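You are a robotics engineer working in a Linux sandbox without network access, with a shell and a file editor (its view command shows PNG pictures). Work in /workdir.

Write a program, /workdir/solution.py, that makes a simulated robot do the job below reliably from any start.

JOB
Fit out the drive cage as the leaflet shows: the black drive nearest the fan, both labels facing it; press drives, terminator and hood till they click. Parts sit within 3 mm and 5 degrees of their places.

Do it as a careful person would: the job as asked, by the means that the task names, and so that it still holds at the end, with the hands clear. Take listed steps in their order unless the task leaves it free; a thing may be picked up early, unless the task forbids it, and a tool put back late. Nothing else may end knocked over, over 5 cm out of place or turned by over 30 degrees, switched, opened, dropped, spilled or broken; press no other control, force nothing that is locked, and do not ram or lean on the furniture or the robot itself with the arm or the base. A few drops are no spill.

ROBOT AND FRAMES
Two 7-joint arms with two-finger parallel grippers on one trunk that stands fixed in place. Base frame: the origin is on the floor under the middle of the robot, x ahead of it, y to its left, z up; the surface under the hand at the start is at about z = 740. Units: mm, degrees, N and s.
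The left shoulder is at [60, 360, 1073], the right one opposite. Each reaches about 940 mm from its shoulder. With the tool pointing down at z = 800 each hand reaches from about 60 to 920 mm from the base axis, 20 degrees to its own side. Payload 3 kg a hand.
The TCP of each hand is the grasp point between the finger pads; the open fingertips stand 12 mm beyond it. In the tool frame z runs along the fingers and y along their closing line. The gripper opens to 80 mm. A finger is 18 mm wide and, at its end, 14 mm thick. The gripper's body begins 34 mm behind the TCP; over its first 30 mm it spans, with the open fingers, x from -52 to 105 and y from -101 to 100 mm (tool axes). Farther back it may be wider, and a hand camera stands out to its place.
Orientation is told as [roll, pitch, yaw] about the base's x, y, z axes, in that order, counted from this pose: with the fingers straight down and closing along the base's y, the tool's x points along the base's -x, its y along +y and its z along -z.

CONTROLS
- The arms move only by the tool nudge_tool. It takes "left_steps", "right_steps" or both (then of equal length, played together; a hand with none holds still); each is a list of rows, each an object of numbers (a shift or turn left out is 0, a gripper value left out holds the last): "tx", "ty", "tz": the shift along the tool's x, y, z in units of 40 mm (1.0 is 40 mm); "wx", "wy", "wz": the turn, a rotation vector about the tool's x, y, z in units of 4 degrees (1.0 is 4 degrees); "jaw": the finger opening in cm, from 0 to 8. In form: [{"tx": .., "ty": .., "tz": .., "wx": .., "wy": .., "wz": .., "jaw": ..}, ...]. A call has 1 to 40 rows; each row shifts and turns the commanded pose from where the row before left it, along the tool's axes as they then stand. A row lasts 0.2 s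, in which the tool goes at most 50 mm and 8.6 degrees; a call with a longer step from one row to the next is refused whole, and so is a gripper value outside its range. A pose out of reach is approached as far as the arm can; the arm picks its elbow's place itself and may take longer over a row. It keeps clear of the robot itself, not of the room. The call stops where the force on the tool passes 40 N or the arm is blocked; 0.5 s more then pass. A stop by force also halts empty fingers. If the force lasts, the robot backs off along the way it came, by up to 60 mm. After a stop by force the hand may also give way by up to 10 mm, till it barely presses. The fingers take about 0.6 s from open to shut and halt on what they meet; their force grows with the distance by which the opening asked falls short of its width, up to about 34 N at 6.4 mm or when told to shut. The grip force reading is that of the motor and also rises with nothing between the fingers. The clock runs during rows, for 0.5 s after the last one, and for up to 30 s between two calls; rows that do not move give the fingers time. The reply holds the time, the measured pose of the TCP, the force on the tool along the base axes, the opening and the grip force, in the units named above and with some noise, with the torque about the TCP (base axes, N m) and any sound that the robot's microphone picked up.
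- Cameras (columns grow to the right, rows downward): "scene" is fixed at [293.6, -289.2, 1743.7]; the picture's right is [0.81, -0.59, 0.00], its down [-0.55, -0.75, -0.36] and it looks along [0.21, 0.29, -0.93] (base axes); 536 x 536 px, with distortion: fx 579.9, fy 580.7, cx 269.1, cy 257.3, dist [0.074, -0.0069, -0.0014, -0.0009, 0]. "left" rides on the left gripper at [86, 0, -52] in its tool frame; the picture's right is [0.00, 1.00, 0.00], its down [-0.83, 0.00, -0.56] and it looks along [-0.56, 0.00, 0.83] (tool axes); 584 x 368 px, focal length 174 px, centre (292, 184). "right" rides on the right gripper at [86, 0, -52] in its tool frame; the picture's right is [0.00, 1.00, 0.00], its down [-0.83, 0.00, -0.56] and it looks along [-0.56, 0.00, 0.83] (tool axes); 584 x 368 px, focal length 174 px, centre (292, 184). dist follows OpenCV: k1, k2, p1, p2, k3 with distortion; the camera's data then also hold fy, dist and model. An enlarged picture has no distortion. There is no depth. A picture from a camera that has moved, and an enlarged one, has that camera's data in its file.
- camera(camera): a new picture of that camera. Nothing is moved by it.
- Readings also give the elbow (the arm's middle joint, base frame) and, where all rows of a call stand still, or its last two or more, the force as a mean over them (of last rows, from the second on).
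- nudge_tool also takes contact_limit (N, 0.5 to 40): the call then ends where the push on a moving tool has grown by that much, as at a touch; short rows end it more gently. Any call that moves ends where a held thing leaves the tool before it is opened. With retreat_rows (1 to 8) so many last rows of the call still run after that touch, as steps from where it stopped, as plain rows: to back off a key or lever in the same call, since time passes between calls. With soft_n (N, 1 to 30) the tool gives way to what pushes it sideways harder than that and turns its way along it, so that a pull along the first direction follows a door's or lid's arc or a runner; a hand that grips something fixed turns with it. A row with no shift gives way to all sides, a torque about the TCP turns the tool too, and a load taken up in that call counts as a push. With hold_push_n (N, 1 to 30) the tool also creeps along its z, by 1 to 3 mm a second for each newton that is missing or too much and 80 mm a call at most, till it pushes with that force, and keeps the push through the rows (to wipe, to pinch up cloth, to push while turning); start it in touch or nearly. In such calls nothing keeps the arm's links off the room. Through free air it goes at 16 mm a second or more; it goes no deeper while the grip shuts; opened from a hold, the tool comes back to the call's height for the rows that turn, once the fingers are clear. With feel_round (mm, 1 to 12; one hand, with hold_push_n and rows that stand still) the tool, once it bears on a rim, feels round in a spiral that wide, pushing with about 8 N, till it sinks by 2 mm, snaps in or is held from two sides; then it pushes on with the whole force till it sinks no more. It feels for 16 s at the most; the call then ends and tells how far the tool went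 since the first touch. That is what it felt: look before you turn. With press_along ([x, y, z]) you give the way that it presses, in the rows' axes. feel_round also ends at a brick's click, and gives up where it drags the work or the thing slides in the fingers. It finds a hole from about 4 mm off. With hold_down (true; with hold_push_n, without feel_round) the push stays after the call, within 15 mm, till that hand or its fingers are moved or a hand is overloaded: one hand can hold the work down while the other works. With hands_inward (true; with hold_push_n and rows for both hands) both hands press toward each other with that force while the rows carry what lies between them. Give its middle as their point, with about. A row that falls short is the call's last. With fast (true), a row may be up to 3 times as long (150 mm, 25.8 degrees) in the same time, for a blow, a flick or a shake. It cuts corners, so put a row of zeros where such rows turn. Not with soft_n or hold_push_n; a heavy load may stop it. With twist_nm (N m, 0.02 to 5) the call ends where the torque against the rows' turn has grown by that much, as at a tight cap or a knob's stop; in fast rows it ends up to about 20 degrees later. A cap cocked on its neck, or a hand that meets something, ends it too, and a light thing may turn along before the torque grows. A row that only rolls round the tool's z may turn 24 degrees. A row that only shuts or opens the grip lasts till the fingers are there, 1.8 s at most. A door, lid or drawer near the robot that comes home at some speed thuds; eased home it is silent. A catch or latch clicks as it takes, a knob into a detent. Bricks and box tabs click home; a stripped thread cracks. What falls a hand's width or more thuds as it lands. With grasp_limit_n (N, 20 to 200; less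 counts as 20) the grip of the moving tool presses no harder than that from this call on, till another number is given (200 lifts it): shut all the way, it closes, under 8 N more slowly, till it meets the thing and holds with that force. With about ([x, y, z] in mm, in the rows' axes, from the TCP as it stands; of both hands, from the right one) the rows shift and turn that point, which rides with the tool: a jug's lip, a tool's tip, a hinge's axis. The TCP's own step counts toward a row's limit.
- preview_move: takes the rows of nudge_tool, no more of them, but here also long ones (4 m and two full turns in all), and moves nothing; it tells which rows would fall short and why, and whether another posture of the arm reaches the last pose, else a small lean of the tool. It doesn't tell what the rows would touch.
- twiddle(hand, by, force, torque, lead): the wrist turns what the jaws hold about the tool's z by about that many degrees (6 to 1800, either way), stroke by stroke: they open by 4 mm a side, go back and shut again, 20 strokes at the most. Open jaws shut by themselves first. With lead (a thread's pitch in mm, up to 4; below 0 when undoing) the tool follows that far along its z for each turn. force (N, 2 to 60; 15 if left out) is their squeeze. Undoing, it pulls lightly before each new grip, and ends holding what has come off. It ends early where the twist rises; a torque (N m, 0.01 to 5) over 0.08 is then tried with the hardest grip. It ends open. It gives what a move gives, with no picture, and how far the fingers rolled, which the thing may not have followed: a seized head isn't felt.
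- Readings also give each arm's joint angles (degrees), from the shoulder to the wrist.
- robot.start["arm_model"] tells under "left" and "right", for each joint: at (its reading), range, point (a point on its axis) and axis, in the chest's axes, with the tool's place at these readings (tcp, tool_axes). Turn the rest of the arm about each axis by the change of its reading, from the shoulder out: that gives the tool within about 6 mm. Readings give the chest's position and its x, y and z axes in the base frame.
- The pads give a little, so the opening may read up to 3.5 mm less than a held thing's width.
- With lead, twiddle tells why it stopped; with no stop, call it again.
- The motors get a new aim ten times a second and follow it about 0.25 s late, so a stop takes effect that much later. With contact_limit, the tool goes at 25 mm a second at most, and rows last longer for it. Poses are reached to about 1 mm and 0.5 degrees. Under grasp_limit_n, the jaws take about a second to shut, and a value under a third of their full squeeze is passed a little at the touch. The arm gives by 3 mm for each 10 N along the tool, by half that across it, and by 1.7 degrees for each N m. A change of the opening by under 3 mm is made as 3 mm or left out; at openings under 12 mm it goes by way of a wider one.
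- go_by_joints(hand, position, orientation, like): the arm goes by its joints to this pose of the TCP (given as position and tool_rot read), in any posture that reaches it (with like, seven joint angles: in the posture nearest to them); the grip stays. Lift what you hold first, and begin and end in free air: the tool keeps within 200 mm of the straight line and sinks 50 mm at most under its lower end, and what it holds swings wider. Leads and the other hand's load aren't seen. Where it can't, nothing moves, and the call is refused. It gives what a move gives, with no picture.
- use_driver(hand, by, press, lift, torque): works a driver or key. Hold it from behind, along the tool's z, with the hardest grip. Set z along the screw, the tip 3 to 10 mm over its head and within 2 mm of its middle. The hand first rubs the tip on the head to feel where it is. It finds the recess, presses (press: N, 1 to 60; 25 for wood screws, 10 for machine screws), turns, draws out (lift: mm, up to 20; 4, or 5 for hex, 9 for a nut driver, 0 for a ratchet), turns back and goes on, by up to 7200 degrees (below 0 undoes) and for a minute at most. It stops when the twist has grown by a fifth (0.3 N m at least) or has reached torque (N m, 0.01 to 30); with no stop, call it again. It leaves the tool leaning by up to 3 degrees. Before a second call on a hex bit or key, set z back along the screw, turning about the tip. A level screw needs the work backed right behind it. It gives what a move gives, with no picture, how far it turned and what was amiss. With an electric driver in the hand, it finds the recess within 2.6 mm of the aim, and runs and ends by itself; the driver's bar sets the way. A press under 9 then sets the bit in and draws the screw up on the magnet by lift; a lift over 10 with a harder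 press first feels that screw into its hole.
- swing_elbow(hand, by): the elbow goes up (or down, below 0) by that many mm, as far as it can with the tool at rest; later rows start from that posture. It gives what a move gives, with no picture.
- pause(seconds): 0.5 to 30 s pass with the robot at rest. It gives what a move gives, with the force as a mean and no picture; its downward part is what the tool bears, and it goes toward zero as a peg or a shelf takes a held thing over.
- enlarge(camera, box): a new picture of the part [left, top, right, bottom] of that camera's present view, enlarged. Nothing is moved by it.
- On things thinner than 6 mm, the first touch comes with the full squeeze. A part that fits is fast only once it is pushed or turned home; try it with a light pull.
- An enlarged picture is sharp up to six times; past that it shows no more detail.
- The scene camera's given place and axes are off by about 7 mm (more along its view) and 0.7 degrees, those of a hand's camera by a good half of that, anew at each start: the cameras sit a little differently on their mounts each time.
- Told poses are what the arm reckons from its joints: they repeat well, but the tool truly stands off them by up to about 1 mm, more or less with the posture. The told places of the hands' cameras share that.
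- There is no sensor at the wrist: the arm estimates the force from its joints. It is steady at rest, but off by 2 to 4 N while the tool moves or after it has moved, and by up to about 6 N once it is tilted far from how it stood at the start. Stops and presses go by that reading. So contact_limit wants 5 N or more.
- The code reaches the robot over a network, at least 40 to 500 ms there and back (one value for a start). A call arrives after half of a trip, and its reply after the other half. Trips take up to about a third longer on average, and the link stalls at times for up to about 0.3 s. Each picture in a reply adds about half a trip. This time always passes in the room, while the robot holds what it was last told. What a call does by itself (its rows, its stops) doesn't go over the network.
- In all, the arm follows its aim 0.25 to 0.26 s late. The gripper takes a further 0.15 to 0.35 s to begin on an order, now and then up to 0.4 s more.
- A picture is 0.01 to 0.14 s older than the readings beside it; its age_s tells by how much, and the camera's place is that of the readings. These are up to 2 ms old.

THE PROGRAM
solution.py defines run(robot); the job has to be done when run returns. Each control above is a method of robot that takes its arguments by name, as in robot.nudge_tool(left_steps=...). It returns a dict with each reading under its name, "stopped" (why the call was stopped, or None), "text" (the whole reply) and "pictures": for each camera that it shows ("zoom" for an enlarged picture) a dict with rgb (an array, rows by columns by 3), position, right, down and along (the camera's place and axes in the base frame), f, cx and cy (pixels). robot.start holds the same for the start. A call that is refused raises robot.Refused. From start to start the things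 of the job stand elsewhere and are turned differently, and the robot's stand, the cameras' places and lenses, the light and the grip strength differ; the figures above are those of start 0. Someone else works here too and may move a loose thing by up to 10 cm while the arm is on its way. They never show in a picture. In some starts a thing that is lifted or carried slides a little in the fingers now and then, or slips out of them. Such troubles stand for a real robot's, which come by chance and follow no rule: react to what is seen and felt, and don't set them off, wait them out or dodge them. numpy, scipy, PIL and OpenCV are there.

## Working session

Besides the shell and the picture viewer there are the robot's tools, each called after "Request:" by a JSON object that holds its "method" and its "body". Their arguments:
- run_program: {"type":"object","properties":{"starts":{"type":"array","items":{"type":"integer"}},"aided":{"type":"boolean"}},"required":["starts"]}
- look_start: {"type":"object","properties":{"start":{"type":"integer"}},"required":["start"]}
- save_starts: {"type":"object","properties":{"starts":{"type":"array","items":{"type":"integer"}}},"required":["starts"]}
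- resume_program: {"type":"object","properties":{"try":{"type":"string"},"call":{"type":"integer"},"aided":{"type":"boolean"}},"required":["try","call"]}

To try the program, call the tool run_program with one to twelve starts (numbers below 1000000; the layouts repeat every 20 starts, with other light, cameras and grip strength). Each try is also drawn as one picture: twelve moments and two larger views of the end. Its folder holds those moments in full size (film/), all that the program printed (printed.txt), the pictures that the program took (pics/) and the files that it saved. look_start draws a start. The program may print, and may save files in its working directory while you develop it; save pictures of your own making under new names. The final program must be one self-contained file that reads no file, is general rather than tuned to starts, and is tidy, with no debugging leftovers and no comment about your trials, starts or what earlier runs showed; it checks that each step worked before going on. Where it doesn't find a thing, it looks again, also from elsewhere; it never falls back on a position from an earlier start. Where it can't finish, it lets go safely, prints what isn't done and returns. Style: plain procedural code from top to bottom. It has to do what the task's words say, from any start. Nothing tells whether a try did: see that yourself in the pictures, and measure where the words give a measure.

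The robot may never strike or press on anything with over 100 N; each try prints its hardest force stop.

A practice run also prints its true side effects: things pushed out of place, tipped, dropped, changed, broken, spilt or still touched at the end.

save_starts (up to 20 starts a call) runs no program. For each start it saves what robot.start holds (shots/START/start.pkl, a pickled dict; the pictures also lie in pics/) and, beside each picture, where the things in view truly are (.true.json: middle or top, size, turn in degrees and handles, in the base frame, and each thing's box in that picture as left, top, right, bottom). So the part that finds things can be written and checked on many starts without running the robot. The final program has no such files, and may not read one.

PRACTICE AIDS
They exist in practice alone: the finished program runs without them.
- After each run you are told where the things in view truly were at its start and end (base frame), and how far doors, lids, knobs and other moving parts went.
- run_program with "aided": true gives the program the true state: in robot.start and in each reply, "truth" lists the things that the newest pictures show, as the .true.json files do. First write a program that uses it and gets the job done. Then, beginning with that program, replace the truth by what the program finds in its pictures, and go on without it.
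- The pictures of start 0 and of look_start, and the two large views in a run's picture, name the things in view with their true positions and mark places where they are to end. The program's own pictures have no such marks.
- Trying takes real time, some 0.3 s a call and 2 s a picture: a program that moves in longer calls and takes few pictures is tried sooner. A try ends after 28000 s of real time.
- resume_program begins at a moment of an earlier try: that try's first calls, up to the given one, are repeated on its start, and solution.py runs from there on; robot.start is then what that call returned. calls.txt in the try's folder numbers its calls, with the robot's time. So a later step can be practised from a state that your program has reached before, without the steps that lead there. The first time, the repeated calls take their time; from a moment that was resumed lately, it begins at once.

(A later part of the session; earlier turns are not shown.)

```bash
cd /workdir && cat p3_motion.py
```

```text
# --------------------------------------------------------------------------------------------- motion

NOW = {}  # the robot and its latest readings
ARMS = {"left": dict(side=1), "right": dict(side=-1)}
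OTHER = {"left": "right", "right": "left"}
WORLD = {}  # the pose of each thing that is not in a hand
BASE = {}  # for each part, the holder or cage that it stands on; None if it lies loose
HINTS = {}  # for a part that has slipped out, the poses at which it may have come to rest
CLICKED = set()


class Trouble(Exception):
    """A step did not go as planned."""


def call(control, **arguments):
    try:
        reply = getattr(NOW["robot"], control)(**arguments)
    except NOW["robot"].Refused as refusal:
        raise Trouble(f"{control} was refused: {refusal}") from refusal
    NOW.update(reply)
    NOW["clicks"] += any(sound in str(reply.get("heard")) for sound in ("snap", "click"))
    return reply


def tool(hand):
    return frame(NOW[hand + "_position"], NOW[hand + "_tool_rot"]) @ DOWN


def pose_of(base):
    return WORLD[base] if base else np.eye(4)


def camera_pose(shot):
    pose = frame(shot["position"])
    pose[:3, :3] = Rotation.from_matrix(np.transpose([shot["right"], shot["down"], shot["along"]])).as_matrix()
    return pose


def wake(robot):
    NOW.update(robot.start, robot=robot, clicks=0)
    for notes in (WORLD, BASE, HINTS, CLICKED):
        notes.clear()
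    for hand, arm in ARMS.items():
        shot = robot.start["pictures"][hand]
        shoulder = NOW["chest position"] + np.dot(robot.start["arm_model"][hand]["point"][0], NOW["chest axes"])
        ground = np.median(shot["rgb"], (0, 1)) + 1  # mostly the grey table, so it tells the camera's colour cast
        arm.update(aim=tool(hand), shoulder=shoulder, camera=inv(tool(hand)) @ camera_pose(shot), mount=np.eye(4),
                   lens={key: shot[key] for key in ("f", "cx", "cy")}, size=np.array(shot["rgb"].shape[1::-1]),
                   balance=np.float32((1.02, 1, .94) * (ground[1] / ground)), clarity=.8, held=None)
    NOW["wall"] = ARMS["right"]["shoulder"][1] - 190  # the y beyond which the room is not taken to be free


def posture(hand, pose):
    """The arm at this tool pose, elbow up: elbow, wrist, the span from shoulder to wrist and the wrist's angles."""
    shoulder, (x, y, axis, tcp) = ARMS[hand]["shoulder"], np.moveaxis(pose[..., :3, :], -1, 0)
    forearm = unit(tcp - shoulder)
    for _ in range(4):
        out = unit(forearm - axis * dot(forearm, axis))
        wrist = tcp - 207 * axis - 88 * out
        way = unit(wrist - shoulder)
        span, up = dot(wrist - shoulder, way), unit((0, 0, 1) - way * way[..., 2:])
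        near = (span ** 2 + 326.6 ** 2 - 392.8 ** 2) / (2 * span)
        elbow = shoulder + near * way + np.sqrt(np.maximum(326.6 ** 2 - near ** 2, 0)) * up
        forearm = unit(wrist - elbow - 82 * up)
    roll, bend = np.arccos(np.clip([dot(unit(np.cross(forearm, axis)), np.cross(up, way)), dot(forearm, axis)], -1, 1))
    turn = -ARMS[hand]["side"] * np.arctan2(dot(out, y), -dot(out, x))
    return elbow, wrist, span[..., 0], np.degrees([roll, bend, turn])[..., 0]


def within_reach(hand, pose, span=706):
    """The pose, drawn level towards the shoulder as far as the arm needs."""
    for _ in range(3):
        inward = unit((ARMS[hand]["shoulder"] - pose[:3, 3]) * (1, 1, 0))
        pose = frame(inward * max(posture(hand, pose)[2] - span, 0)) @ pose
    return pose


def stance(hand, pose):
    """Position, roll, pitch and yaw, with the yaw counted within the wrist's range."""
    roll, pitch, yaw = Rotation.from_matrix((pose @ DOWN)[:3, :3]).as_euler("xyz", degrees=True)
    x, y, _ = pose[:3, 3] - ARMS[hand]["shoulder"]
    middle = np.degrees(np.arctan2(y, x)) - 45 * ARMS[hand]["side"]
    return np.r_[pose[:3, 3], roll, pitch, middle + wrap(yaw - middle)]


def line(hand, start, goal, step=40, eased=True):
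    """Poses one row apart from `start` to `goal`."""
    a, b = stance(hand, start), stance(hand, goal)
    rows = max(np.linalg.norm((b - a)[:3]) / step, np.abs(b - a)[3:].sum() / 7.5)
    count = int(rows) + (3 if eased and rows > .3 else 1)
    pace = np.minimum(np.minimum(np.arange(count) + 1, count - np.arange(count)), 3 if eased else 1) / 3
    return [frame(s[:3], s[3:]) @ DOWN for s in a + np.outer(np.cumsum(pace) / pace.sum(), b - a)]


def follow(hand, poses, jaw=None, **options):
    """Take the tool through poses that are one row apart; tells why it stopped, if it did."""
    arm = ARMS[hand]
    for first in range(0, len(poses), 40):
        batch = poses[first:first + 40]
        steps = [untwist(inv(a) @ b) / (40, 40, 40, 4, 4, 4) for a, b in zip([arm["aim"]] + batch, batch)]
        rows = [dict(zip(("tx", "ty", "tz", "wx", "wy", "wz"), step.tolist())) for step in steps]
        if jaw is not None:
            rows[0]["jaw"] = min(jaw / 10, 8)
        stopped = call("nudge_tool", **{hand + "_steps": rows}, **options)["stopped"]
        arm["aim"] = tool(hand) if stopped else batch[-1]
        if arm["held"] and NOW[hand + "_width"] < arm["width"] - 2:
            name, arm["held"] = arm["held"], None
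            WORLD[name], BASE[name] = pose_of(BASE[name]) @ arm["origin"], None
            HINTS[name] = [standing(tool(hand) @ arm["grip"], TABLE - shape_of(name)["low"][2]), arm["goal"]]
            raise Trouble(f"the {name} slipped out of the fingers")
        if stopped:
            return stopped
    return None


def glide(hand, poses, jaw=None):
    """A move through free air, which has to arrive."""
    stopped = follow(hand, poses, jaw)
    miss = untwist(inv(poses[-1]) @ tool(hand))
    if np.linalg.norm(miss[:3]) > 2.5 or np.linalg.norm(miss[3:]) > 1.5:
        ARMS[hand]["aim"] = tool(hand)
    if stopped or np.linalg.norm(miss[:3]) > 8 or np.linalg.norm(miss[3:]) > 4:
        raise Trouble(f"the {hand} arm did not arrive ({stopped or 'out of reach'})")


def move(hand, goal, step=40, jaw=None):
    glide(hand, line(hand, ARMS[hand]["aim"], goal, step), jaw)


def creep(hand, by, limit, up=(0, 0, 1)):
    """A straight move up or down, slowest near both ends, that ends at a push of `limit`; tells whether it did."""
    start, way = ARMS[hand]["aim"], [0]
    while way[-1] < abs(by):
        way.append(min(way[-1] + (4.9 if 26 < way[-1] < abs(by) - 18 else 2.2), abs(by)))
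    stopped = follow(hand, [raised(start, np.sign(by) * gone, up) for gone in way[1:]], contact_limit=limit)
    if "row's line" in str(stopped):
        ARMS[hand]["aim"] = raised(start, (tool(hand) - start)[:3, 3] @ up, up)
    return bool(stopped)


def descend(hand, goal):
    """Level to above the goal, then down to it; nothing may be in the way."""
    drop = max(ARMS[hand]["aim"][2, 3] - goal[2, 3], 0)
    move(hand, raised(goal, drop), 15)
    if drop > 0 and creep(hand, -drop, 8):
        move(hand, raised(ARMS[hand]["aim"], 8))
        raise Trouble(f"the {hand} hand met something on its way down")


def settle(hand, goal, tip):
    """Bring the point `tip` of the tool frame onto its place at `goal`, by the running mean of the arm's misses."""
    for count in (1, 2, 3):
        miss = carry(goal, tip) - carry(tool(hand), tip)
        if np.linalg.norm(miss[:2]) < .4 and abs(miss[2]) < 1:
            return
        move(hand, frame(miss / max(count - .5, 1)) @ ARMS[hand]["aim"])


def bear(hand, force):
    """Shift the aim by as much as the arm gives, so that the force on the tool comes close to this one."""
    axes, aim = tool(hand)[:3, :3], ARMS[hand]["aim"]
    shift = axes @ ((NOW[hand + "_force"] - force) @ axes * (.13, .13, .29))
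    follow(hand, [frame(shift * part) @ aim for part in (.5, 1, 1, 1, 1)])


def jaws(hand, opening):
    follow(hand, [ARMS[hand]["aim"]], opening)
    follow(hand, [ARMS[hand]["aim"]] * 2)
    return NOW[hand + "_width"]


def ceiling():
    """A height a little above all things."""
    return max([outline(name, place)[:, 2].max() for name, place in WORLD.items()] + [TABLE + 165]) + 22


def aloft(pose, load=None):
    """The pose, raised so that the hand and its load (name and grip) pass over all things."""
    points = gripper(80)["points"] if load is None else np.r_[gripper(80)["points"], outline(*load)]
    return raised(pose, max(ceiling() - carry(pose, points)[:, 2].min(), 0))


def load_of(hand):
    return (ARMS[hand]["held"], ARMS[hand]["grip"]) if ARMS[hand]["held"] else None


def straighten(hand):
    """Turns of the hand draw the elbow aside; bring it back to the top, with the tool where it is."""
    joints, (x, y, _) = np.array(NOW[hand + "_joint angles"]), tool(hand)[:3, 3] - ARMS[hand]["shoulder"]
    if abs(joints[2]) > 15:
        joints[[0, 2]] = np.degrees(np.arctan2(y, x)), 0
        call("go_by_joints", hand=hand, position=NOW[hand + "_position"], orientation=NOW[hand + "_tool_rot"],
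             like=joints.tolist())
        ARMS[hand]["aim"] = tool(hand)


def travel(hand, goal, jaw=None):
    """Up and across to above the goal, with the other arm out of the way. Empty fingers take the opening."""
    start, load = ARMS[hand]["aim"], load_of(hand)
    if not np.allclose(goal, parking(hand)):
        park(OTHER[hand])
    up = within_reach(hand, aloft(start, load))
    path = [] if np.allclose(start, up, atol=.5) else line(hand, start, up)
    if not load:
        if path:
            glide(hand, path)
        straighten(hand)
        path = []
    for pose in line(hand, up, aloft(goal, load), 36):
        path += line(hand, ([ARMS[hand]["aim"]] + path)[-1], within_reach(hand, aloft(pose, load)), 48, False)
    glide(hand, path, None if load else jaw)
    if not load:
        straighten(hand)


def parking(hand):
    """The left hand waits out to its side, the right one short of the wall."""
    shoulder = ARMS[hand]["shoulder"]
    aside = 280 if hand == "left" else NOW["wall"] + 190 - shoulder[1]
    return frame(shoulder + (0, 0, 77), (0, 0, np.degrees(np.arcsin(aside / 480)))) @ frame((480, 0, 0)) @ DOWN


def park(hand):
    if np.linalg.norm((ARMS[hand]["aim"] - parking(hand))[:3, 3]) > 20:
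        travel(hand, parking(hand))


def clearance(hand, pose, opening, things):
    """The least gap between the hand or forearm at this pose and the things or the bounds of the free room."""
    body = gripper(opening)
    elbow, wrist = posture(hand, pose)[:2]
    forearm = wrist + np.outer(np.linspace(0, 1, 9), elbow - wrist)
    points = carry(pose, body["points"][::3])
    bounds = np.array([(0, 0, 1), (0, 1, 0), (-.81, 0, .58), (0, -.71, .71)])
    sides = (0, NOW["wall"], 0, WORLD["rail holder"][1, 3] + 400)
    limits = (bounds * [(NOW["back"], y, TABLE) for y in sides]).sum(1)
    gap = (np.minimum((carry(pose, body["points"]) @ bounds.T).min(0), (forearm @ bounds.T).min(0) - 65) - limits).min()
    for name, place in things.items():
        shape = shape_of(name)
        if gap > 0 and np.linalg.norm(place[:2, 3] - pose[:2, 3]) < 450:
            gap = min(gap, distance(shape, carry(inv(place), points)).min(),
                      distance(shape, carry(inv(place), forearm)).min() - 65,
                      distance(body, carry(inv(pose) @ place, shape["points"][::2])).min())
    return gap
```

```bash
cd /workdir && cat p4_plan.py
```

```text
# -------------------------------------------------------------------------------------------- looking

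# The share of its edges that has to show for a thing to count as seen: anywhere, where it is expected, and at least.
SURE, FAIR, FAINT = .5, .45, .42


def look(hand, points=None):
    """A picture from the hand's camera, enlarged to these points."""
    arm = ARMS[hand]
    zoom, middle = 1, arm["size"] / 2
    if points is not None:
        lens = dict(pose=tool(hand) @ arm["camera"] @ arm["mount"], f=arm["lens"]["f"],
                    centre=np.array([arm["lens"]["cx"], arm["lens"]["cy"]]))
        pixels = np.clip(project(lens, points), 0, arm["size"])
        zoom = np.clip((arm["size"] / (np.ptp(pixels, axis=0) + 16)).min(), 1, 5)
        middle = (pixels.min(0) + pixels.max(0)) / 2
    if zoom < 1.1:
        shot = call("camera", camera=hand)["pictures"][hand]
    else:
        half = arm["size"] / zoom / 2
        middle = np.clip(middle, half, arm["size"] - half)
        shot = call("enlarge", camera=hand, box=np.r_[middle - half, middle + half].tolist())["pictures"]["zoom"]
    fingers = solid(finger_blocks(max(NOW[hand + "_width"], 0), 2))
    picture = prepare(dict(shot, rgb=shot["rgb"] * arm["balance"]), camera_pose(shot) @ arm["mount"], [(fingers, tool(hand))])
    return dict(picture, clarity=arm["clarity"])


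def scene_without(*names):
    """The shapes and poses of all other things, those in the hands too."""
    held = {arm["held"]: tool(hand) @ arm["grip"] for hand, arm in ARMS.items() if arm["held"]}
    return [(shape_of(name), pose) for name, pose in {**WORLD, **held}.items() if name not in names]


def besides(name):
    return {other: pose for other, pose in WORLD.items() if other != name}


def riders(base):
    return [name for name in WORLD if BASE.get(name) == base]


def shift_base(base, pose):
    """Note a new pose of the cage or a holder; the parts on it go along."""
    for name in riders(base):
        WORLD[name] = standing(pose) @ inv(standing(WORLD[base])) @ WORLD[name]
    WORLD[base] = pose


def viewpoint(hand, target, span, yaw=0, pitch=0):
    """A tool pose above all things with the target `span` from the camera, clear of the fingers in the picture."""
    x, y, _ = target - ARMS[hand]["shoulder"]
    pose = frame(angles=(0, pitch, np.degrees(np.arctan2(y, x)) + yaw)) @ DOWN
    pose = frame(target - carry(pose, ARMS[hand]["camera"][:3, 3] + span * np.array([-.35, 0, .94]))) @ pose
    pose[1, 3] = max(pose[1, 3], NOW["wall"] + 150)
    return within_reach(hand, aloft(pose, load_of(hand)), 690)


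def best_match(shape, guesses, picture, scene, spread):
    fits = [fit(shape, guess, [picture], scene, spread) for guess in guesses]
    return max(fits, key=lambda result: result[1], default=(None, 0))


def refine(name, guess, picture, spreads, axes=None):
    """Fit a thing within ever wider doubts; a wider one counts only if it explains the picture clearly better."""
    fits = [fit(shape_of(name), guess, [picture], scene_without(name), spread, axes) for spread in spreads]
    return fits[np.argmax([share - .05 * rank for rank, (_, share) in enumerate(fits)])]


def cuts(name, pose):
    """How many edge points have to cut into the table or another thing if a part lies at about this pose."""
    shape, counts = shape_of(name), []
    near = [(other, place) for other, place in scene_without(name)
            if distance(other, carry(inv(place) @ pose, shape["points"][::5])).min() < 15]
    if any(other is shape and np.linalg.norm(carry(place - pose, middle_of(shape))) < 14 for other, place in near):
        return len(shape["points"])
    for shift in ((0, 0, 3), (2, 0, 3), (-2, 0, 3), (0, 2, 3), (0, -2, 3)):
        moved = frame(shift) @ pose
        counts.append((carry(moved, shape["points"])[:, 2] < TABLE - 3).sum())
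        for other, place in near:
            counts[-1] += (distance(other, carry(inv(place) @ moved, shape["points"])) < -.3).sum()
            counts[-1] += (distance(shape, carry(inv(moved) @ place, other["points"])) < -.3).sum()
        if counts[-1] < 4:
            break
    return min(counts)


def in_view(name, pose, picture):
    """Whether other things hide less than half of a part."""
    shown, whole = (edges_in(picture, shape_of(name), pose, scene)[4].sum() for scene in (scene_without(name), []))
    return shown > whole / 2


def discover(hand, base, around, load):
    """Find the cage or a holder, with this load of parts, round a spot, from one standpoint after another."""
    shape = joined([(SHAPES[base], np.eye(4))] + [(shape_of(name), place) for name, place in load.items()])
    for shift, yaw in (((0, 0), 0), ((-40, 120), -25), ((-40, -120), 25), ((80, 0), 0)):
        spot = np.r_[np.add(around[:2], shift), TABLE]
        travel(hand, viewpoint(hand, spot, 480, yaw), 80)
        scene, picture = scene_without(*WORLD), look(hand)
        pose, share = best_match(shape, search(shape, TABLE, picture, spot, 280, 6), picture, scene, (5, 5, 5, .6, .6, 2))
        if share > FAINT:
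            pose, share = fit(shape, pose, [look(hand, carry(pose, shape["points"]))], scene, (3, 3, 3, .6, .6, 1))
            if share > SURE:
                return standing(pose)
    raise Trouble(f"the {base} was not found")


def base_stands(base, picture):
    """Whether the cage or a holder shows about where it was; if so, its pose is brought up to date."""
    spread = (2.5, 2.5, .4, .15, .15, 1)
    pose, share = fit(SHAPES[base], standing(WORLD[base]), [picture], scene_without(base), spread)
    if share > FAIR:
        shift_base(base, pose)
    return share > FAIR


def find_again(hand, base):
    """Search for the cage or a holder that may have been moved; a loaded hand leaves the cage to the other one."""
    searcher = OTHER[hand] if ARMS[hand]["held"] and base == "cage" else hand
    load = {name: inv(WORLD[base]) @ WORLD[name] for name in riders(base)}
    pose = discover(searcher, base, WORLD[base][:3, 3], load)
    if gap_between(base, pose, WORLD[base]) > 4:
        shift_base(base, pose)


def check_part(hand, name):
    """Look at a part that is about to be taken, and note its pose; it has to be about where it was."""
    before = WORLD[name]
    picture = look(hand, outline(name, before))
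    axes = frame(outline(name, before).mean(0))
    seen, share = refine(name, before, picture, [(2, 2, .05, .05, .05, 2), (4, 4, 2, 3, 3, 3)], axes)
    if share > SURE:
        WORLD[name] = seen
    if gap_between(name, before, seen) > 8 if share > SURE else BASE[name]:
        BASE[name] = None
        raise Trouble(f"the {name} is not where it was")


def gap_between(name, first, second):
    return np.linalg.norm(outline(name, first) - outline(name, second), axis=1).max()


def calibrate(hand):
    """Find how the camera sits on the hand, by the cage as seen from several sides, and how clearly it shows edges."""
    cage, views, shares = WORLD["cage"], [], []
    for yaw, pitch in ((0, 15), (-55, 0), (-35, -30), (0, 0), (35, -30), (55, 0)):
        travel(hand, viewpoint(hand, carry(cage, (10, -20, 90)), 270, yaw, pitch))
        picture = look(hand, carry(cage, SHAPES["cage"]["points"]))
        seen, share = fit(SHAPES["cage"], cage, [picture], scene_without("cage"), (6, 6, 6, 1.5, 1.5, 1.5))
        if share > SURE:
            views.append((picture, seen))
            shares.append(share)
    if len(views) < 4:
        raise Trouble("the cage did not show from enough sides")
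    marks = SHAPES["cage"]["points"][::150]

    def misses(x):
        place = cage @ twist(x[6:])
        pixels = [project(picture, carry(seen, marks))
                  - project(dict(picture, pose=picture["pose"] @ twist(x[:6])), carry(place, marks))
                  for picture, seen in views]
        return np.r_[np.ravel(pixels) / 1.5, x[:6] / (4, 4, 6, .6, .6, .6), x[8:11] / (.1, .03, .03)]

    result = least_squares(misses, np.zeros(12), loss="soft_l1")
    NOW["residual"] = np.sqrt((result.fun[:-9].reshape(len(views), -1) ** 2).mean(1))
    if NOW["residual"].max() > 1.3:
        raise Trouble("the views of the cage do not agree")
    ARMS[hand]["mount"] = ARMS[hand]["mount"] @ twist(result.x[:6])
    ARMS[hand]["clarity"] = min(ARMS[hand]["clarity"] * np.mean(shares) / .7, 1)
    WORLD["cage"] = standing(cage @ twist(result.x[6:]))


def take_stock(hand, holder, around):
    """Find a holder and its parts."""
    stock = STOCK[holder]
    WORLD[holder] = discover(hand, holder, around, {name: place for name, place in stock.items() if name != "hood"})
    for name, place in stock.items():
        WORLD[name], BASE[name] = WORLD[holder] @ place, holder
    travel(hand, viewpoint(hand, carry(WORLD[holder], (0, 0, 70)), 340))
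    picture = look(hand, np.concatenate([outline(name, WORLD[name]) for name in (holder, *stock)]))
    for name in stock:
        seen, share = fit(shape_of(name), WORLD[name], [picture], scene_without(name), (2, 2, .05, .05, .05, 2))
        if share < FAINT:
            seek(name)
        else:
            WORLD[name] = seen


def ranked(name, guesses, pictures, doubt):
    """The fitted guesses with their ratings, best first; poses that are hidden, float or cut into things rate low."""
    shape, scene, results = shape_of(name), scene_without(name), []
    spread = np.repeat((1, 150 / np.linalg.norm(shape["high"] - shape["low"])), 3) * doubt
    for guess in guesses:
        pose, share = fit(shape, guess, pictures, scene, spread)
        shown = sorted(edges_in(picture, shape, pose, scene)[4].sum() / len(shape["points"]) for picture in pictures)
        amiss = min(cuts(name, pose), 60) / 300 + .2 * (cuts(name, raised(pose, -12)) == 0)
        if any((np.abs(outline(name, pose) - outline(name, seat)) < (3, 3, 15)).all() for seat in HINTS.get(name, ())[1:]):
            amiss = 0
        results.append((pose, share * min(np.sqrt(shown[-1] * shown[-2:][0]) / .06, 1) - amiss))
    return sorted(results, key=lambda result: -result[1])


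def resting(name, angles, picture, around, count):
    """Likely poses of a part that rests on the table or a plate, turned by these angles from upright."""
    rest = frame(angles=angles) @ frame(-middle_of(shape_of(name)))
    shape = joined([(shape_of(name), rest)])
    poses = (pose @ rest for pose in search(shape, TABLE + 6 - shape["low"][2], picture, around, 200, 12 * count))
    return list(itertools.islice((pose for pose in poses if cuts(name, pose) < 4 and in_view(name, pose, picture)), count))


def view(target, half, span, yaw, pitch):
    """A picture of the room round a target, from the hand on its side."""
    hand = "left" if target[1] > WORLD["cage"][1, 3] else "right"
    travel(hand, viewpoint(hand, target, span, yaw, pitch), 80)
    return look(hand, target + np.multiply(half, list(itertools.product((-1, 1), repeat=3))))


def inspect(name, pose):
    """Look closely, from three sides, at where a part seems to lie; tells whether it does, and notes its pose."""
    shape, box = shape_of(name), outline(name, pose)
    pictures = [view(box.mean(0), np.ptp(box, axis=0) / 2 + 10, 250, *side) for side in ((0, 20), (-75, -5), (75, -5))]
    pose = ranked(name, [pose] + locate(shape, pictures, scene_without(name), box.mean(0), 50, 2), pictures, 4)[0][0]
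    flips = [frame(middle_of(shape), angles) @ frame(-middle_of(shape)) for angles in np.r_[[(0, 0, 0)], 180 * np.eye(3)]]
    pose, rating = ranked(name, [pose @ flip for flip in flips], pictures, 2.5)[0]
    if rating > FAINT:
        WORLD[name], HINTS[name] = pose, []
    return rating > FAINT


def last_seen(name):
    return (HINTS.get(name) or [WORLD[name]])[0]


def seek(name):
    """Search for a part round its last place, or below where it slipped out, from more and more sides."""
    hints, pictures, tried = [*HINTS.get(name, ()), WORLD[name]], [], []
    spot = np.r_[hints[0][:2, 3], TABLE + 30]
    for standpoints in ([(0, 0, 0)], [(0, -65, 0), (0, 65, 0)], [(200, 0, 10), (-200, 0, 10), (0, 0, 35)]):
        for aside, yaw, pitch in standpoints:
            pictures.append(view(spot + (0, aside, 0), (200, 200, 30), 400, yaw, pitch))
        guesses = hints + resting(name, (0, 0, 0), pictures[-1], spot, 8)
        if len(pictures) > 1:
            guesses += locate(shape_of(name), pictures, scene_without(name), spot, 400, 5)
            for angles in ((90, 0, 0), (-90, 0, 0), (0, 90, 0), (0, -90, 0)):
                guesses += resting(name, angles, pictures[-3], spot, 2)
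        for pose, rating in ranked(name, guesses, pictures, 4.5)[:len(standpoints)]:
            middle = outline(name, pose).mean(0)
            if rating > (.3 if len(pictures) > 1 else SURE) and all(np.linalg.norm(middle - old) > 12 for old in tried):
                if inspect(name, pose):
                    return
                tried.append(middle)
    raise Trouble(f"the {name} was not found")


# ------------------------------------------------------------------------------------------- planning

# The usual ways to take each kind of part: the middle of its top, how far below that the fingertips may reach,
# and for each way the yaw of the hand, the width between the pads and a penalty.
HANDLES = {
    "rail": ((-2, 0, 146), 17, ((90, 4, 0), (0, 26.8, 2))),
    "silver drive": ((0, 0, 147), 18, ((0, 26, 0),)),
    "black drive": ((0, 0, 147), 18, ((0, 26, 0),)),
    "fan": ((0, 0, 102), 19, ((90, 29.4, 0),)),
    "filter": ((0, 0, 102), 19, ((90, 29.6, 0),)),
    "terminator": ((0, 0, 30), 22, ((0, 47.4, 0), (90, 16, 0))),
    "hood": ((0, 0, 54), 17, ((0, 11.7, 0), (90, 56.7, 1))),
}
LEDGES = {"fan": [frame((55, y, 9.6)) for y in (-13, -75)],  # where the rail holder can keep a part for the other hand
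          "terminator": [frame((x, -50.3, 33.4), (0, 0, yaw)) for x in (52, 66) for yaw in (90, -90)]}
PLAY = 12  # how much wider than a part the fingers stand beside it
PAD = np.array(list(itertools.product(np.linspace(-6.5, 6.5, 4), [0], np.linspace(-3.5, 9.5, 4))))

# A hold is a way to take a part: the tool's pose on the part as the fingers shut, and once the part has turned to
# lie flat between the pads; the opening before and the width after; how much deeper the fingers may feel; a penalty.
HOLD = np.dtype([("before", float, (4, 4)), ("after", float, (4, 4)), ("opening", int), ("width", float),
                 ("deeper", float), ("penalty", float)])


def usual_holds(name):
    top, depth, ways = HANDLES[kind(name)]
    holds = []
    for (yaw, width, penalty), flip, pitch in itertools.product(ways, (0, 180), range(-40, 16, 5)):
        lean = np.radians(abs(pitch))
        pose = frame(np.add(top, (0, 0, 12 * np.cos(lean) + 9 * np.sin(lean) - depth)), (0, pitch, yaw + flip)) @ DOWN
        holds.append((pose, pose, round(width + PLAY), width, 0, penalty + (max(pitch, 0) / 14) ** 2))
    return np.array(holds, HOLD)


def faces_between(shape, axes, points):
    """Where lines through the points, along one of the shape's axes, first and last meet it within the jaws' reach."""
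    points, reach = points[:, :, None], 33 * axes[:, None, None]
    met = ((points + reach > shape["lows"]) & (points - reach < shape["highs"])).all(3)
    return (np.where(met, (axes @ shape["lows"].T)[:, None], 1e3).min(2),
            np.where(met, (axes @ shape["highs"].T)[:, None], -1e3).max(2))


def chance_holds(name, place, count=20000):
    """Holds for a part that has fallen, drawn by lot: from any side, on any two opposite faces, square or askew."""
    shape, holds = shape_of(name), np.zeros(count, HOLD)
    closing = np.r_[np.eye(3), -np.eye(3)][LOT.integers(6, size=count)]
    along = unit(np.cross(closing, LOT.normal(size=(count, 3))))
    beyond = np.where(shape["high"] - shape["low"] < 40, 12, -2)
    at = LOT.uniform(shape["low"] - beyond, shape["high"] + beyond, (count, 3))
    skew = LOT.uniform(-1, 1, (count, 3)) * (20, 0, 32) * (LOT.random((count, 3)) < .5)
    holds["after"], holds["deeper"] = np.eye(4), 3
    holds["after"][:, :3] = np.stack([np.cross(closing, along), closing, along, at], 2)
    first, last = faces_between(shape, np.abs(closing), carry(holds["after"], PAD))
    width, middle = last.max(1) - first.min(1), (last.max(1) + first.min(1)) / 2
    holds["after"][:, :3, 3] += np.abs(closing) * (middle[:, None] - at)
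    holds["before"] = holds["after"]
    holds["before"][:, :3, :3] = holds["after"][:, :3, :3] @ Rotation.from_rotvec(skew, degrees=True).as_matrix()
    holds["width"], holds["opening"] = width, 2 * np.round((width + PLAY + .6 * np.linalg.norm(skew, axis=1)) / 2)
    holds["penalty"] = 2 + ((skew / 12) ** 2).sum(1) + np.linalg.norm(at - middle_of(shape), axis=1) / 50
    holds = holds[(width > 2.5) & (holds["opening"] <= 80) & np.isfinite(leaning(place @ holds["before"]))]
    aside = (holds["before"] - holds["after"])[:, None, :3, 1] * holds["width"][:, None, None] / 2
    ends = [faces_between(shape, np.abs(holds["after"][:, :3, 1]), carry(holds["before"], PAD) + side * aside)
            for side in (-1, 1)]
    touch = np.min([(np.abs(last - first - holds["width"][:, None]) < 1).sum(1) for first, last in ends], 0)
    foot = inv(holds["after"] @ ARMS["left"]["camera"])[:, :3, 3]
    holds["penalty"] += 6 / np.sqrt(np.maximum(touch, 1)) + 3 * (np.abs(foot[:, 1]) > .85 * foot[:, 2])
    return roomy(name, place, holds[touch > 0])


def roomy(name, place, holds):
    """A quick sieve: the holds at which neither the fingertips nor the palm plainly run into something."""
    scene = scene_without(name) + [(shape_of(name), place)]
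    corners = np.array([(x, y, 13) for x in (-10, 10) for y in (-15, -.01, .01, 15)])
    tips = carry(place @ holds["before"], corners + holds["opening"][:, None, None] * np.sign(corners) * (0, .5, 0))
    free = tips[..., 2].min(1) > TABLE
    for shape, pose in scene:
        if distance(shape, carry(inv(pose) @ place, [middle_of(shape_of(name))])) < 250:
            local = carry(inv(place @ holds["before"][free]) @ pose, shape["points"][::1 + len(shape["points"]) // 400])
            palm = ((np.abs(local[..., :2]) < (28, 105)).all(2) & (local[..., 2] < -32)).any(1)
            free[free] = ~palm & (distance(shape, carry(inv(pose), tips[free].reshape(-1, 3))).reshape(-1, 8).min(1) > 0)
    return holds[free]


def leaning(poses):
    lean = np.degrees(np.arccos(np.clip(-poses[:, 2, 2], -1, 1)))
    return np.where(lean < 66, lean / 30 + (lean / 35) ** 2, np.inf)


def strain(hand, poses):
    """How awkward each pose is for the arm; infinite where the arm cannot take it."""
    side, (_, wrist, span, (roll, bend, turn)) = ARMS[hand]["side"], posture(hand, poses)
    x, y, _ = (poses[:, :3, 3] - ARMS[hand]["shoulder"]).T
    upright = wrap(45 + side * (heading(poses @ DOWN) - np.degrees(np.arctan2(y, x))))
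    spare = 164 - np.maximum(abs(upright), abs(upright + wrap(turn + 45 - upright)))
    apart = np.minimum(side * poses[:, 1, 3], side * wrist[:, 1]) - side * parking(OTHER[hand])[1, 3]
    able = (300 < span) & (span < 706) & (spare > 14) & (apart > 260) & (roll < 95) & (bend > 8)
    excess = np.maximum([(span - 660) / 30, (45 - spare) / 20, (roll - bend) / 25], 0)
    return np.where(able, (excess ** 2).sum(0), np.inf)


def effort(hand, name, place, tools):
    """How awkward it is to hold a part at a place, and above it, with the tool at each of these poses on it."""
    high = raised(place, ceiling() - outline(name, place)[:, 2].min())
    return leaning(place @ tools) + np.maximum(strain(hand, place @ tools), strain(hand, high @ tools))


def way_out(place, on_part):
    """The direction in which the fingers leave a part: along it if it about stands, else as steeply as they can."""
    closing = (place @ on_part)[:3, 1]
    return place[:3, 2] * np.sign(place[2, 2]) if abs(place[2, 2]) > .75 else unit((0, 0, 1) - closing * closing[2])


def is_free(hand, name, place, on_part, opening, way=(0, 10, 25)):
    """Whether the open hand has room round a part at this place, and at these distances on its way there."""
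    poses = (raised(place @ on_part, by, way_out(place, on_part)) for by in way)
    return all(clearance(hand, pose, opening, WORLD | {name: place}) > 1.2 for pose in poses)


def room_round(name, pose):
    """The least gap between a part at this pose and the other things."""
    shape = shape_of(name)
    return min(min(distance(other, carry(inv(place) @ pose, shape["points"][::3])).min(),
                   distance(shape, carry(inv(pose) @ place, other["points"][::2])).min())
               for other, place in scene_without(name))


def way_up(name, way):
    """The direction in which to lift a part: that of the fingers, unless a loose part comes clearer at a slant."""
    place, others = WORLD[name], besides(name)

    def room(up):
        return min(min(room_round(name, pose), clearance(way["hand"], pose @ way["after"], way["opening"], others), 2)
                   for pose in (raised(place, by, up) for by in (10, 25, 45)))

    slants = [frame(angles=(0, tilt, yaw))[:3, 2] for tilt in (15, 35) for yaw in range(0, 360, 45)]
    return max([way_out(place, way["before"])] + ([] if BASE[name] else slants), key=room)


def plans(name, start, goals, fallen=False):
    """For each goal to which one hand can bring a part, the easiest way to do so; the easiest goals come first."""
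    holds = usual_holds(name)
    for _ in range(40 * fallen):
        if len(holds) < 1500:
            holds = np.r_[holds, chance_holds(name, start)]
    costs = np.reshape([effort(hand, name, goal, holds["after"]) for hand in ARMS for goal in goals], (2, -1, len(holds)))
    costs += [[effort(hand, name, start, holds["before"]) + holds["penalty"]] for hand in ARMS]
    places = [raised(goal, 7 * (outline(name, goal)[:, 2].min() < TABLE + 1)) for goal in goals]  # fingers may land first
    for _ in range(600 if goals else 0):
        side, goal, index = np.unravel_index(costs.argmin(), costs.shape)
        hand, hold = list(ARMS)[side], holds[index]
        if costs.min() == np.inf:
            return
        if not is_free(hand, name, start, hold["before"], hold["opening"], (0, 10, 25, 45, 70)):
            costs[side, :, index] = np.inf
        elif not is_free(hand, name, places[goal], hold["after"], round(hold["width"] + PLAY)):
            costs[side, goal, index] = np.inf
        else:
            yield dict(zip(HOLD.names, hold), hand=hand, goal=goal, cost=costs.min())
            costs[:, goal] = np.inf


def cost_of(name, start, goal):
    return next(plans(name, start, [goal]), dict(cost=100))["cost"]


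def pockets(name):
    """The free pockets and ledges of the holders that can take a part, each as the holder and a seat on it."""
    own = [(holder, seat @ frame(angles=(0, 0, yaw))) for holder, stock in STOCK.items() for other, seat in stock.items()
           for yaw in (0, 180) if kind(other) == kind(name)]
    spots = own + [("rail holder", seat) for seat in LEDGES.get(name, ())]
    return [(holder, seat) for holder, seat in spots if cuts(name, WORLD[holder] @ seat) < 4]


def work_area():
    """The lowest and the highest x and y of the part of the table that both hands may use."""
    return (NOW["back"] - 310, NOW["wall"] + 120), (NOW["back"] - 90, WORLD["rail holder"][1, 3] + 290)


def clearings(name, rests, room):
    """Places on the bare table, with this much room, for a part that is turned from upright by one of these angles."""
    spots = []
    for (x, y), angles in zip(LOT.uniform(*work_area(), (1000, 2)), itertools.cycle(rests)):
        pose = frame((x, y, 0), (0, 0, LOT.uniform(0, 360))) @ frame(angles=angles) @ frame(-middle_of(shape_of(name)))
        pose = raised(pose, TABLE - outline(name, pose)[:, 2].min())
        points = carry(pose, shape_of(name)["points"][::5])
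        if all(distance(shape, carry(inv(place), points)).min() > room for shape, place in scene_without(name)):
            spots.append((None, pose))
    return spots[:80]


def route(name, start, goal, stages):
    """The cost of an easy way to a goal, with at most one stop of each stage, the last stage first; its first leg."""
    for way in plans(name, start, [pose_of(goal[0]) @ goal[1]]):
        return way["cost"], way, goal
    for stage, fallen in [(0, False)] * bool(stages) + [(stage, True) for stage, stops in enumerate(stages) if stops]:
        places = [pose_of(base) @ seat for base, seat in stages[stage]]
        options = ((way["cost"] + route(name, places[way["goal"]], goal, stages[:stage])[0], way, stages[stage][way["goal"]])
                   for way in itertools.islice(plans(name, start, places, fallen), 15))
        options = list(itertools.islice((option for option in options if option[0] < np.inf), 5))
        if options:
            return min(options, key=lambda option: option[0])
    return np.inf, None, None


def drags(name):
    """Ways to draw one end of a part to more room: the hand, its pose with the fingertips on that end, the shift."""
    place, shape = WORLD[name], shape_of(name)
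    middle, handle = carry(place, [middle_of(shape), HANDLES[kind(name)][0]])
    points, _, normals = skin(shape)
    starts = LOT.choice(carry(place, points + middle_of(shape))[normals @ place[2, :3] > .5], 5000)
    shifts = np.c_[np.clip(starts[:, :2] + LOT.normal(0, 70, (5000, 2)), *work_area()), starts[:, 2]] - starts
    above = starts + shifts + (0, 0, 60)
    room = np.min([distance(other, carry(inv(pose), above)) for other, pose in scene_without(name)], 0)
    costs = np.linalg.norm(shifts, axis=1) / 6 + np.linalg.norm(starts - handle, axis=1) / 2 - np.minimum(room, 160)
    for start, shift in zip(starts[costs.argsort()], shifts[costs.argsort()]):
        leads = unit(start - middle) @ unit(shift) > .2 and 45 < np.linalg.norm(shift) < 200
        if leads and all(cuts(name, frame(shift * part + (0, 0, 4)) @ place) < 10 for part in (.2, .4, .6)):
            steps = [*np.outer(np.linspace(0, 1, 6), shift), (0, 0, 50)]
            for lean, hand in itertools.product(range(36), ARMS):
                tips = frame(start + (0, 0, lean / 4), LOT.uniform(-1, 1, 3) * (lean, lean, 180)) @ DOWN
                pose = tips @ frame((0, 0, -12))
                path = np.array([frame(step) @ pose for step in steps] + [aloft(pose)])
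                if strain(hand, path).max() < 3 and all(clearance(hand, at, 0, besides(name)) > 1.2 for at in path):
                    yield hand, pose, shift
```

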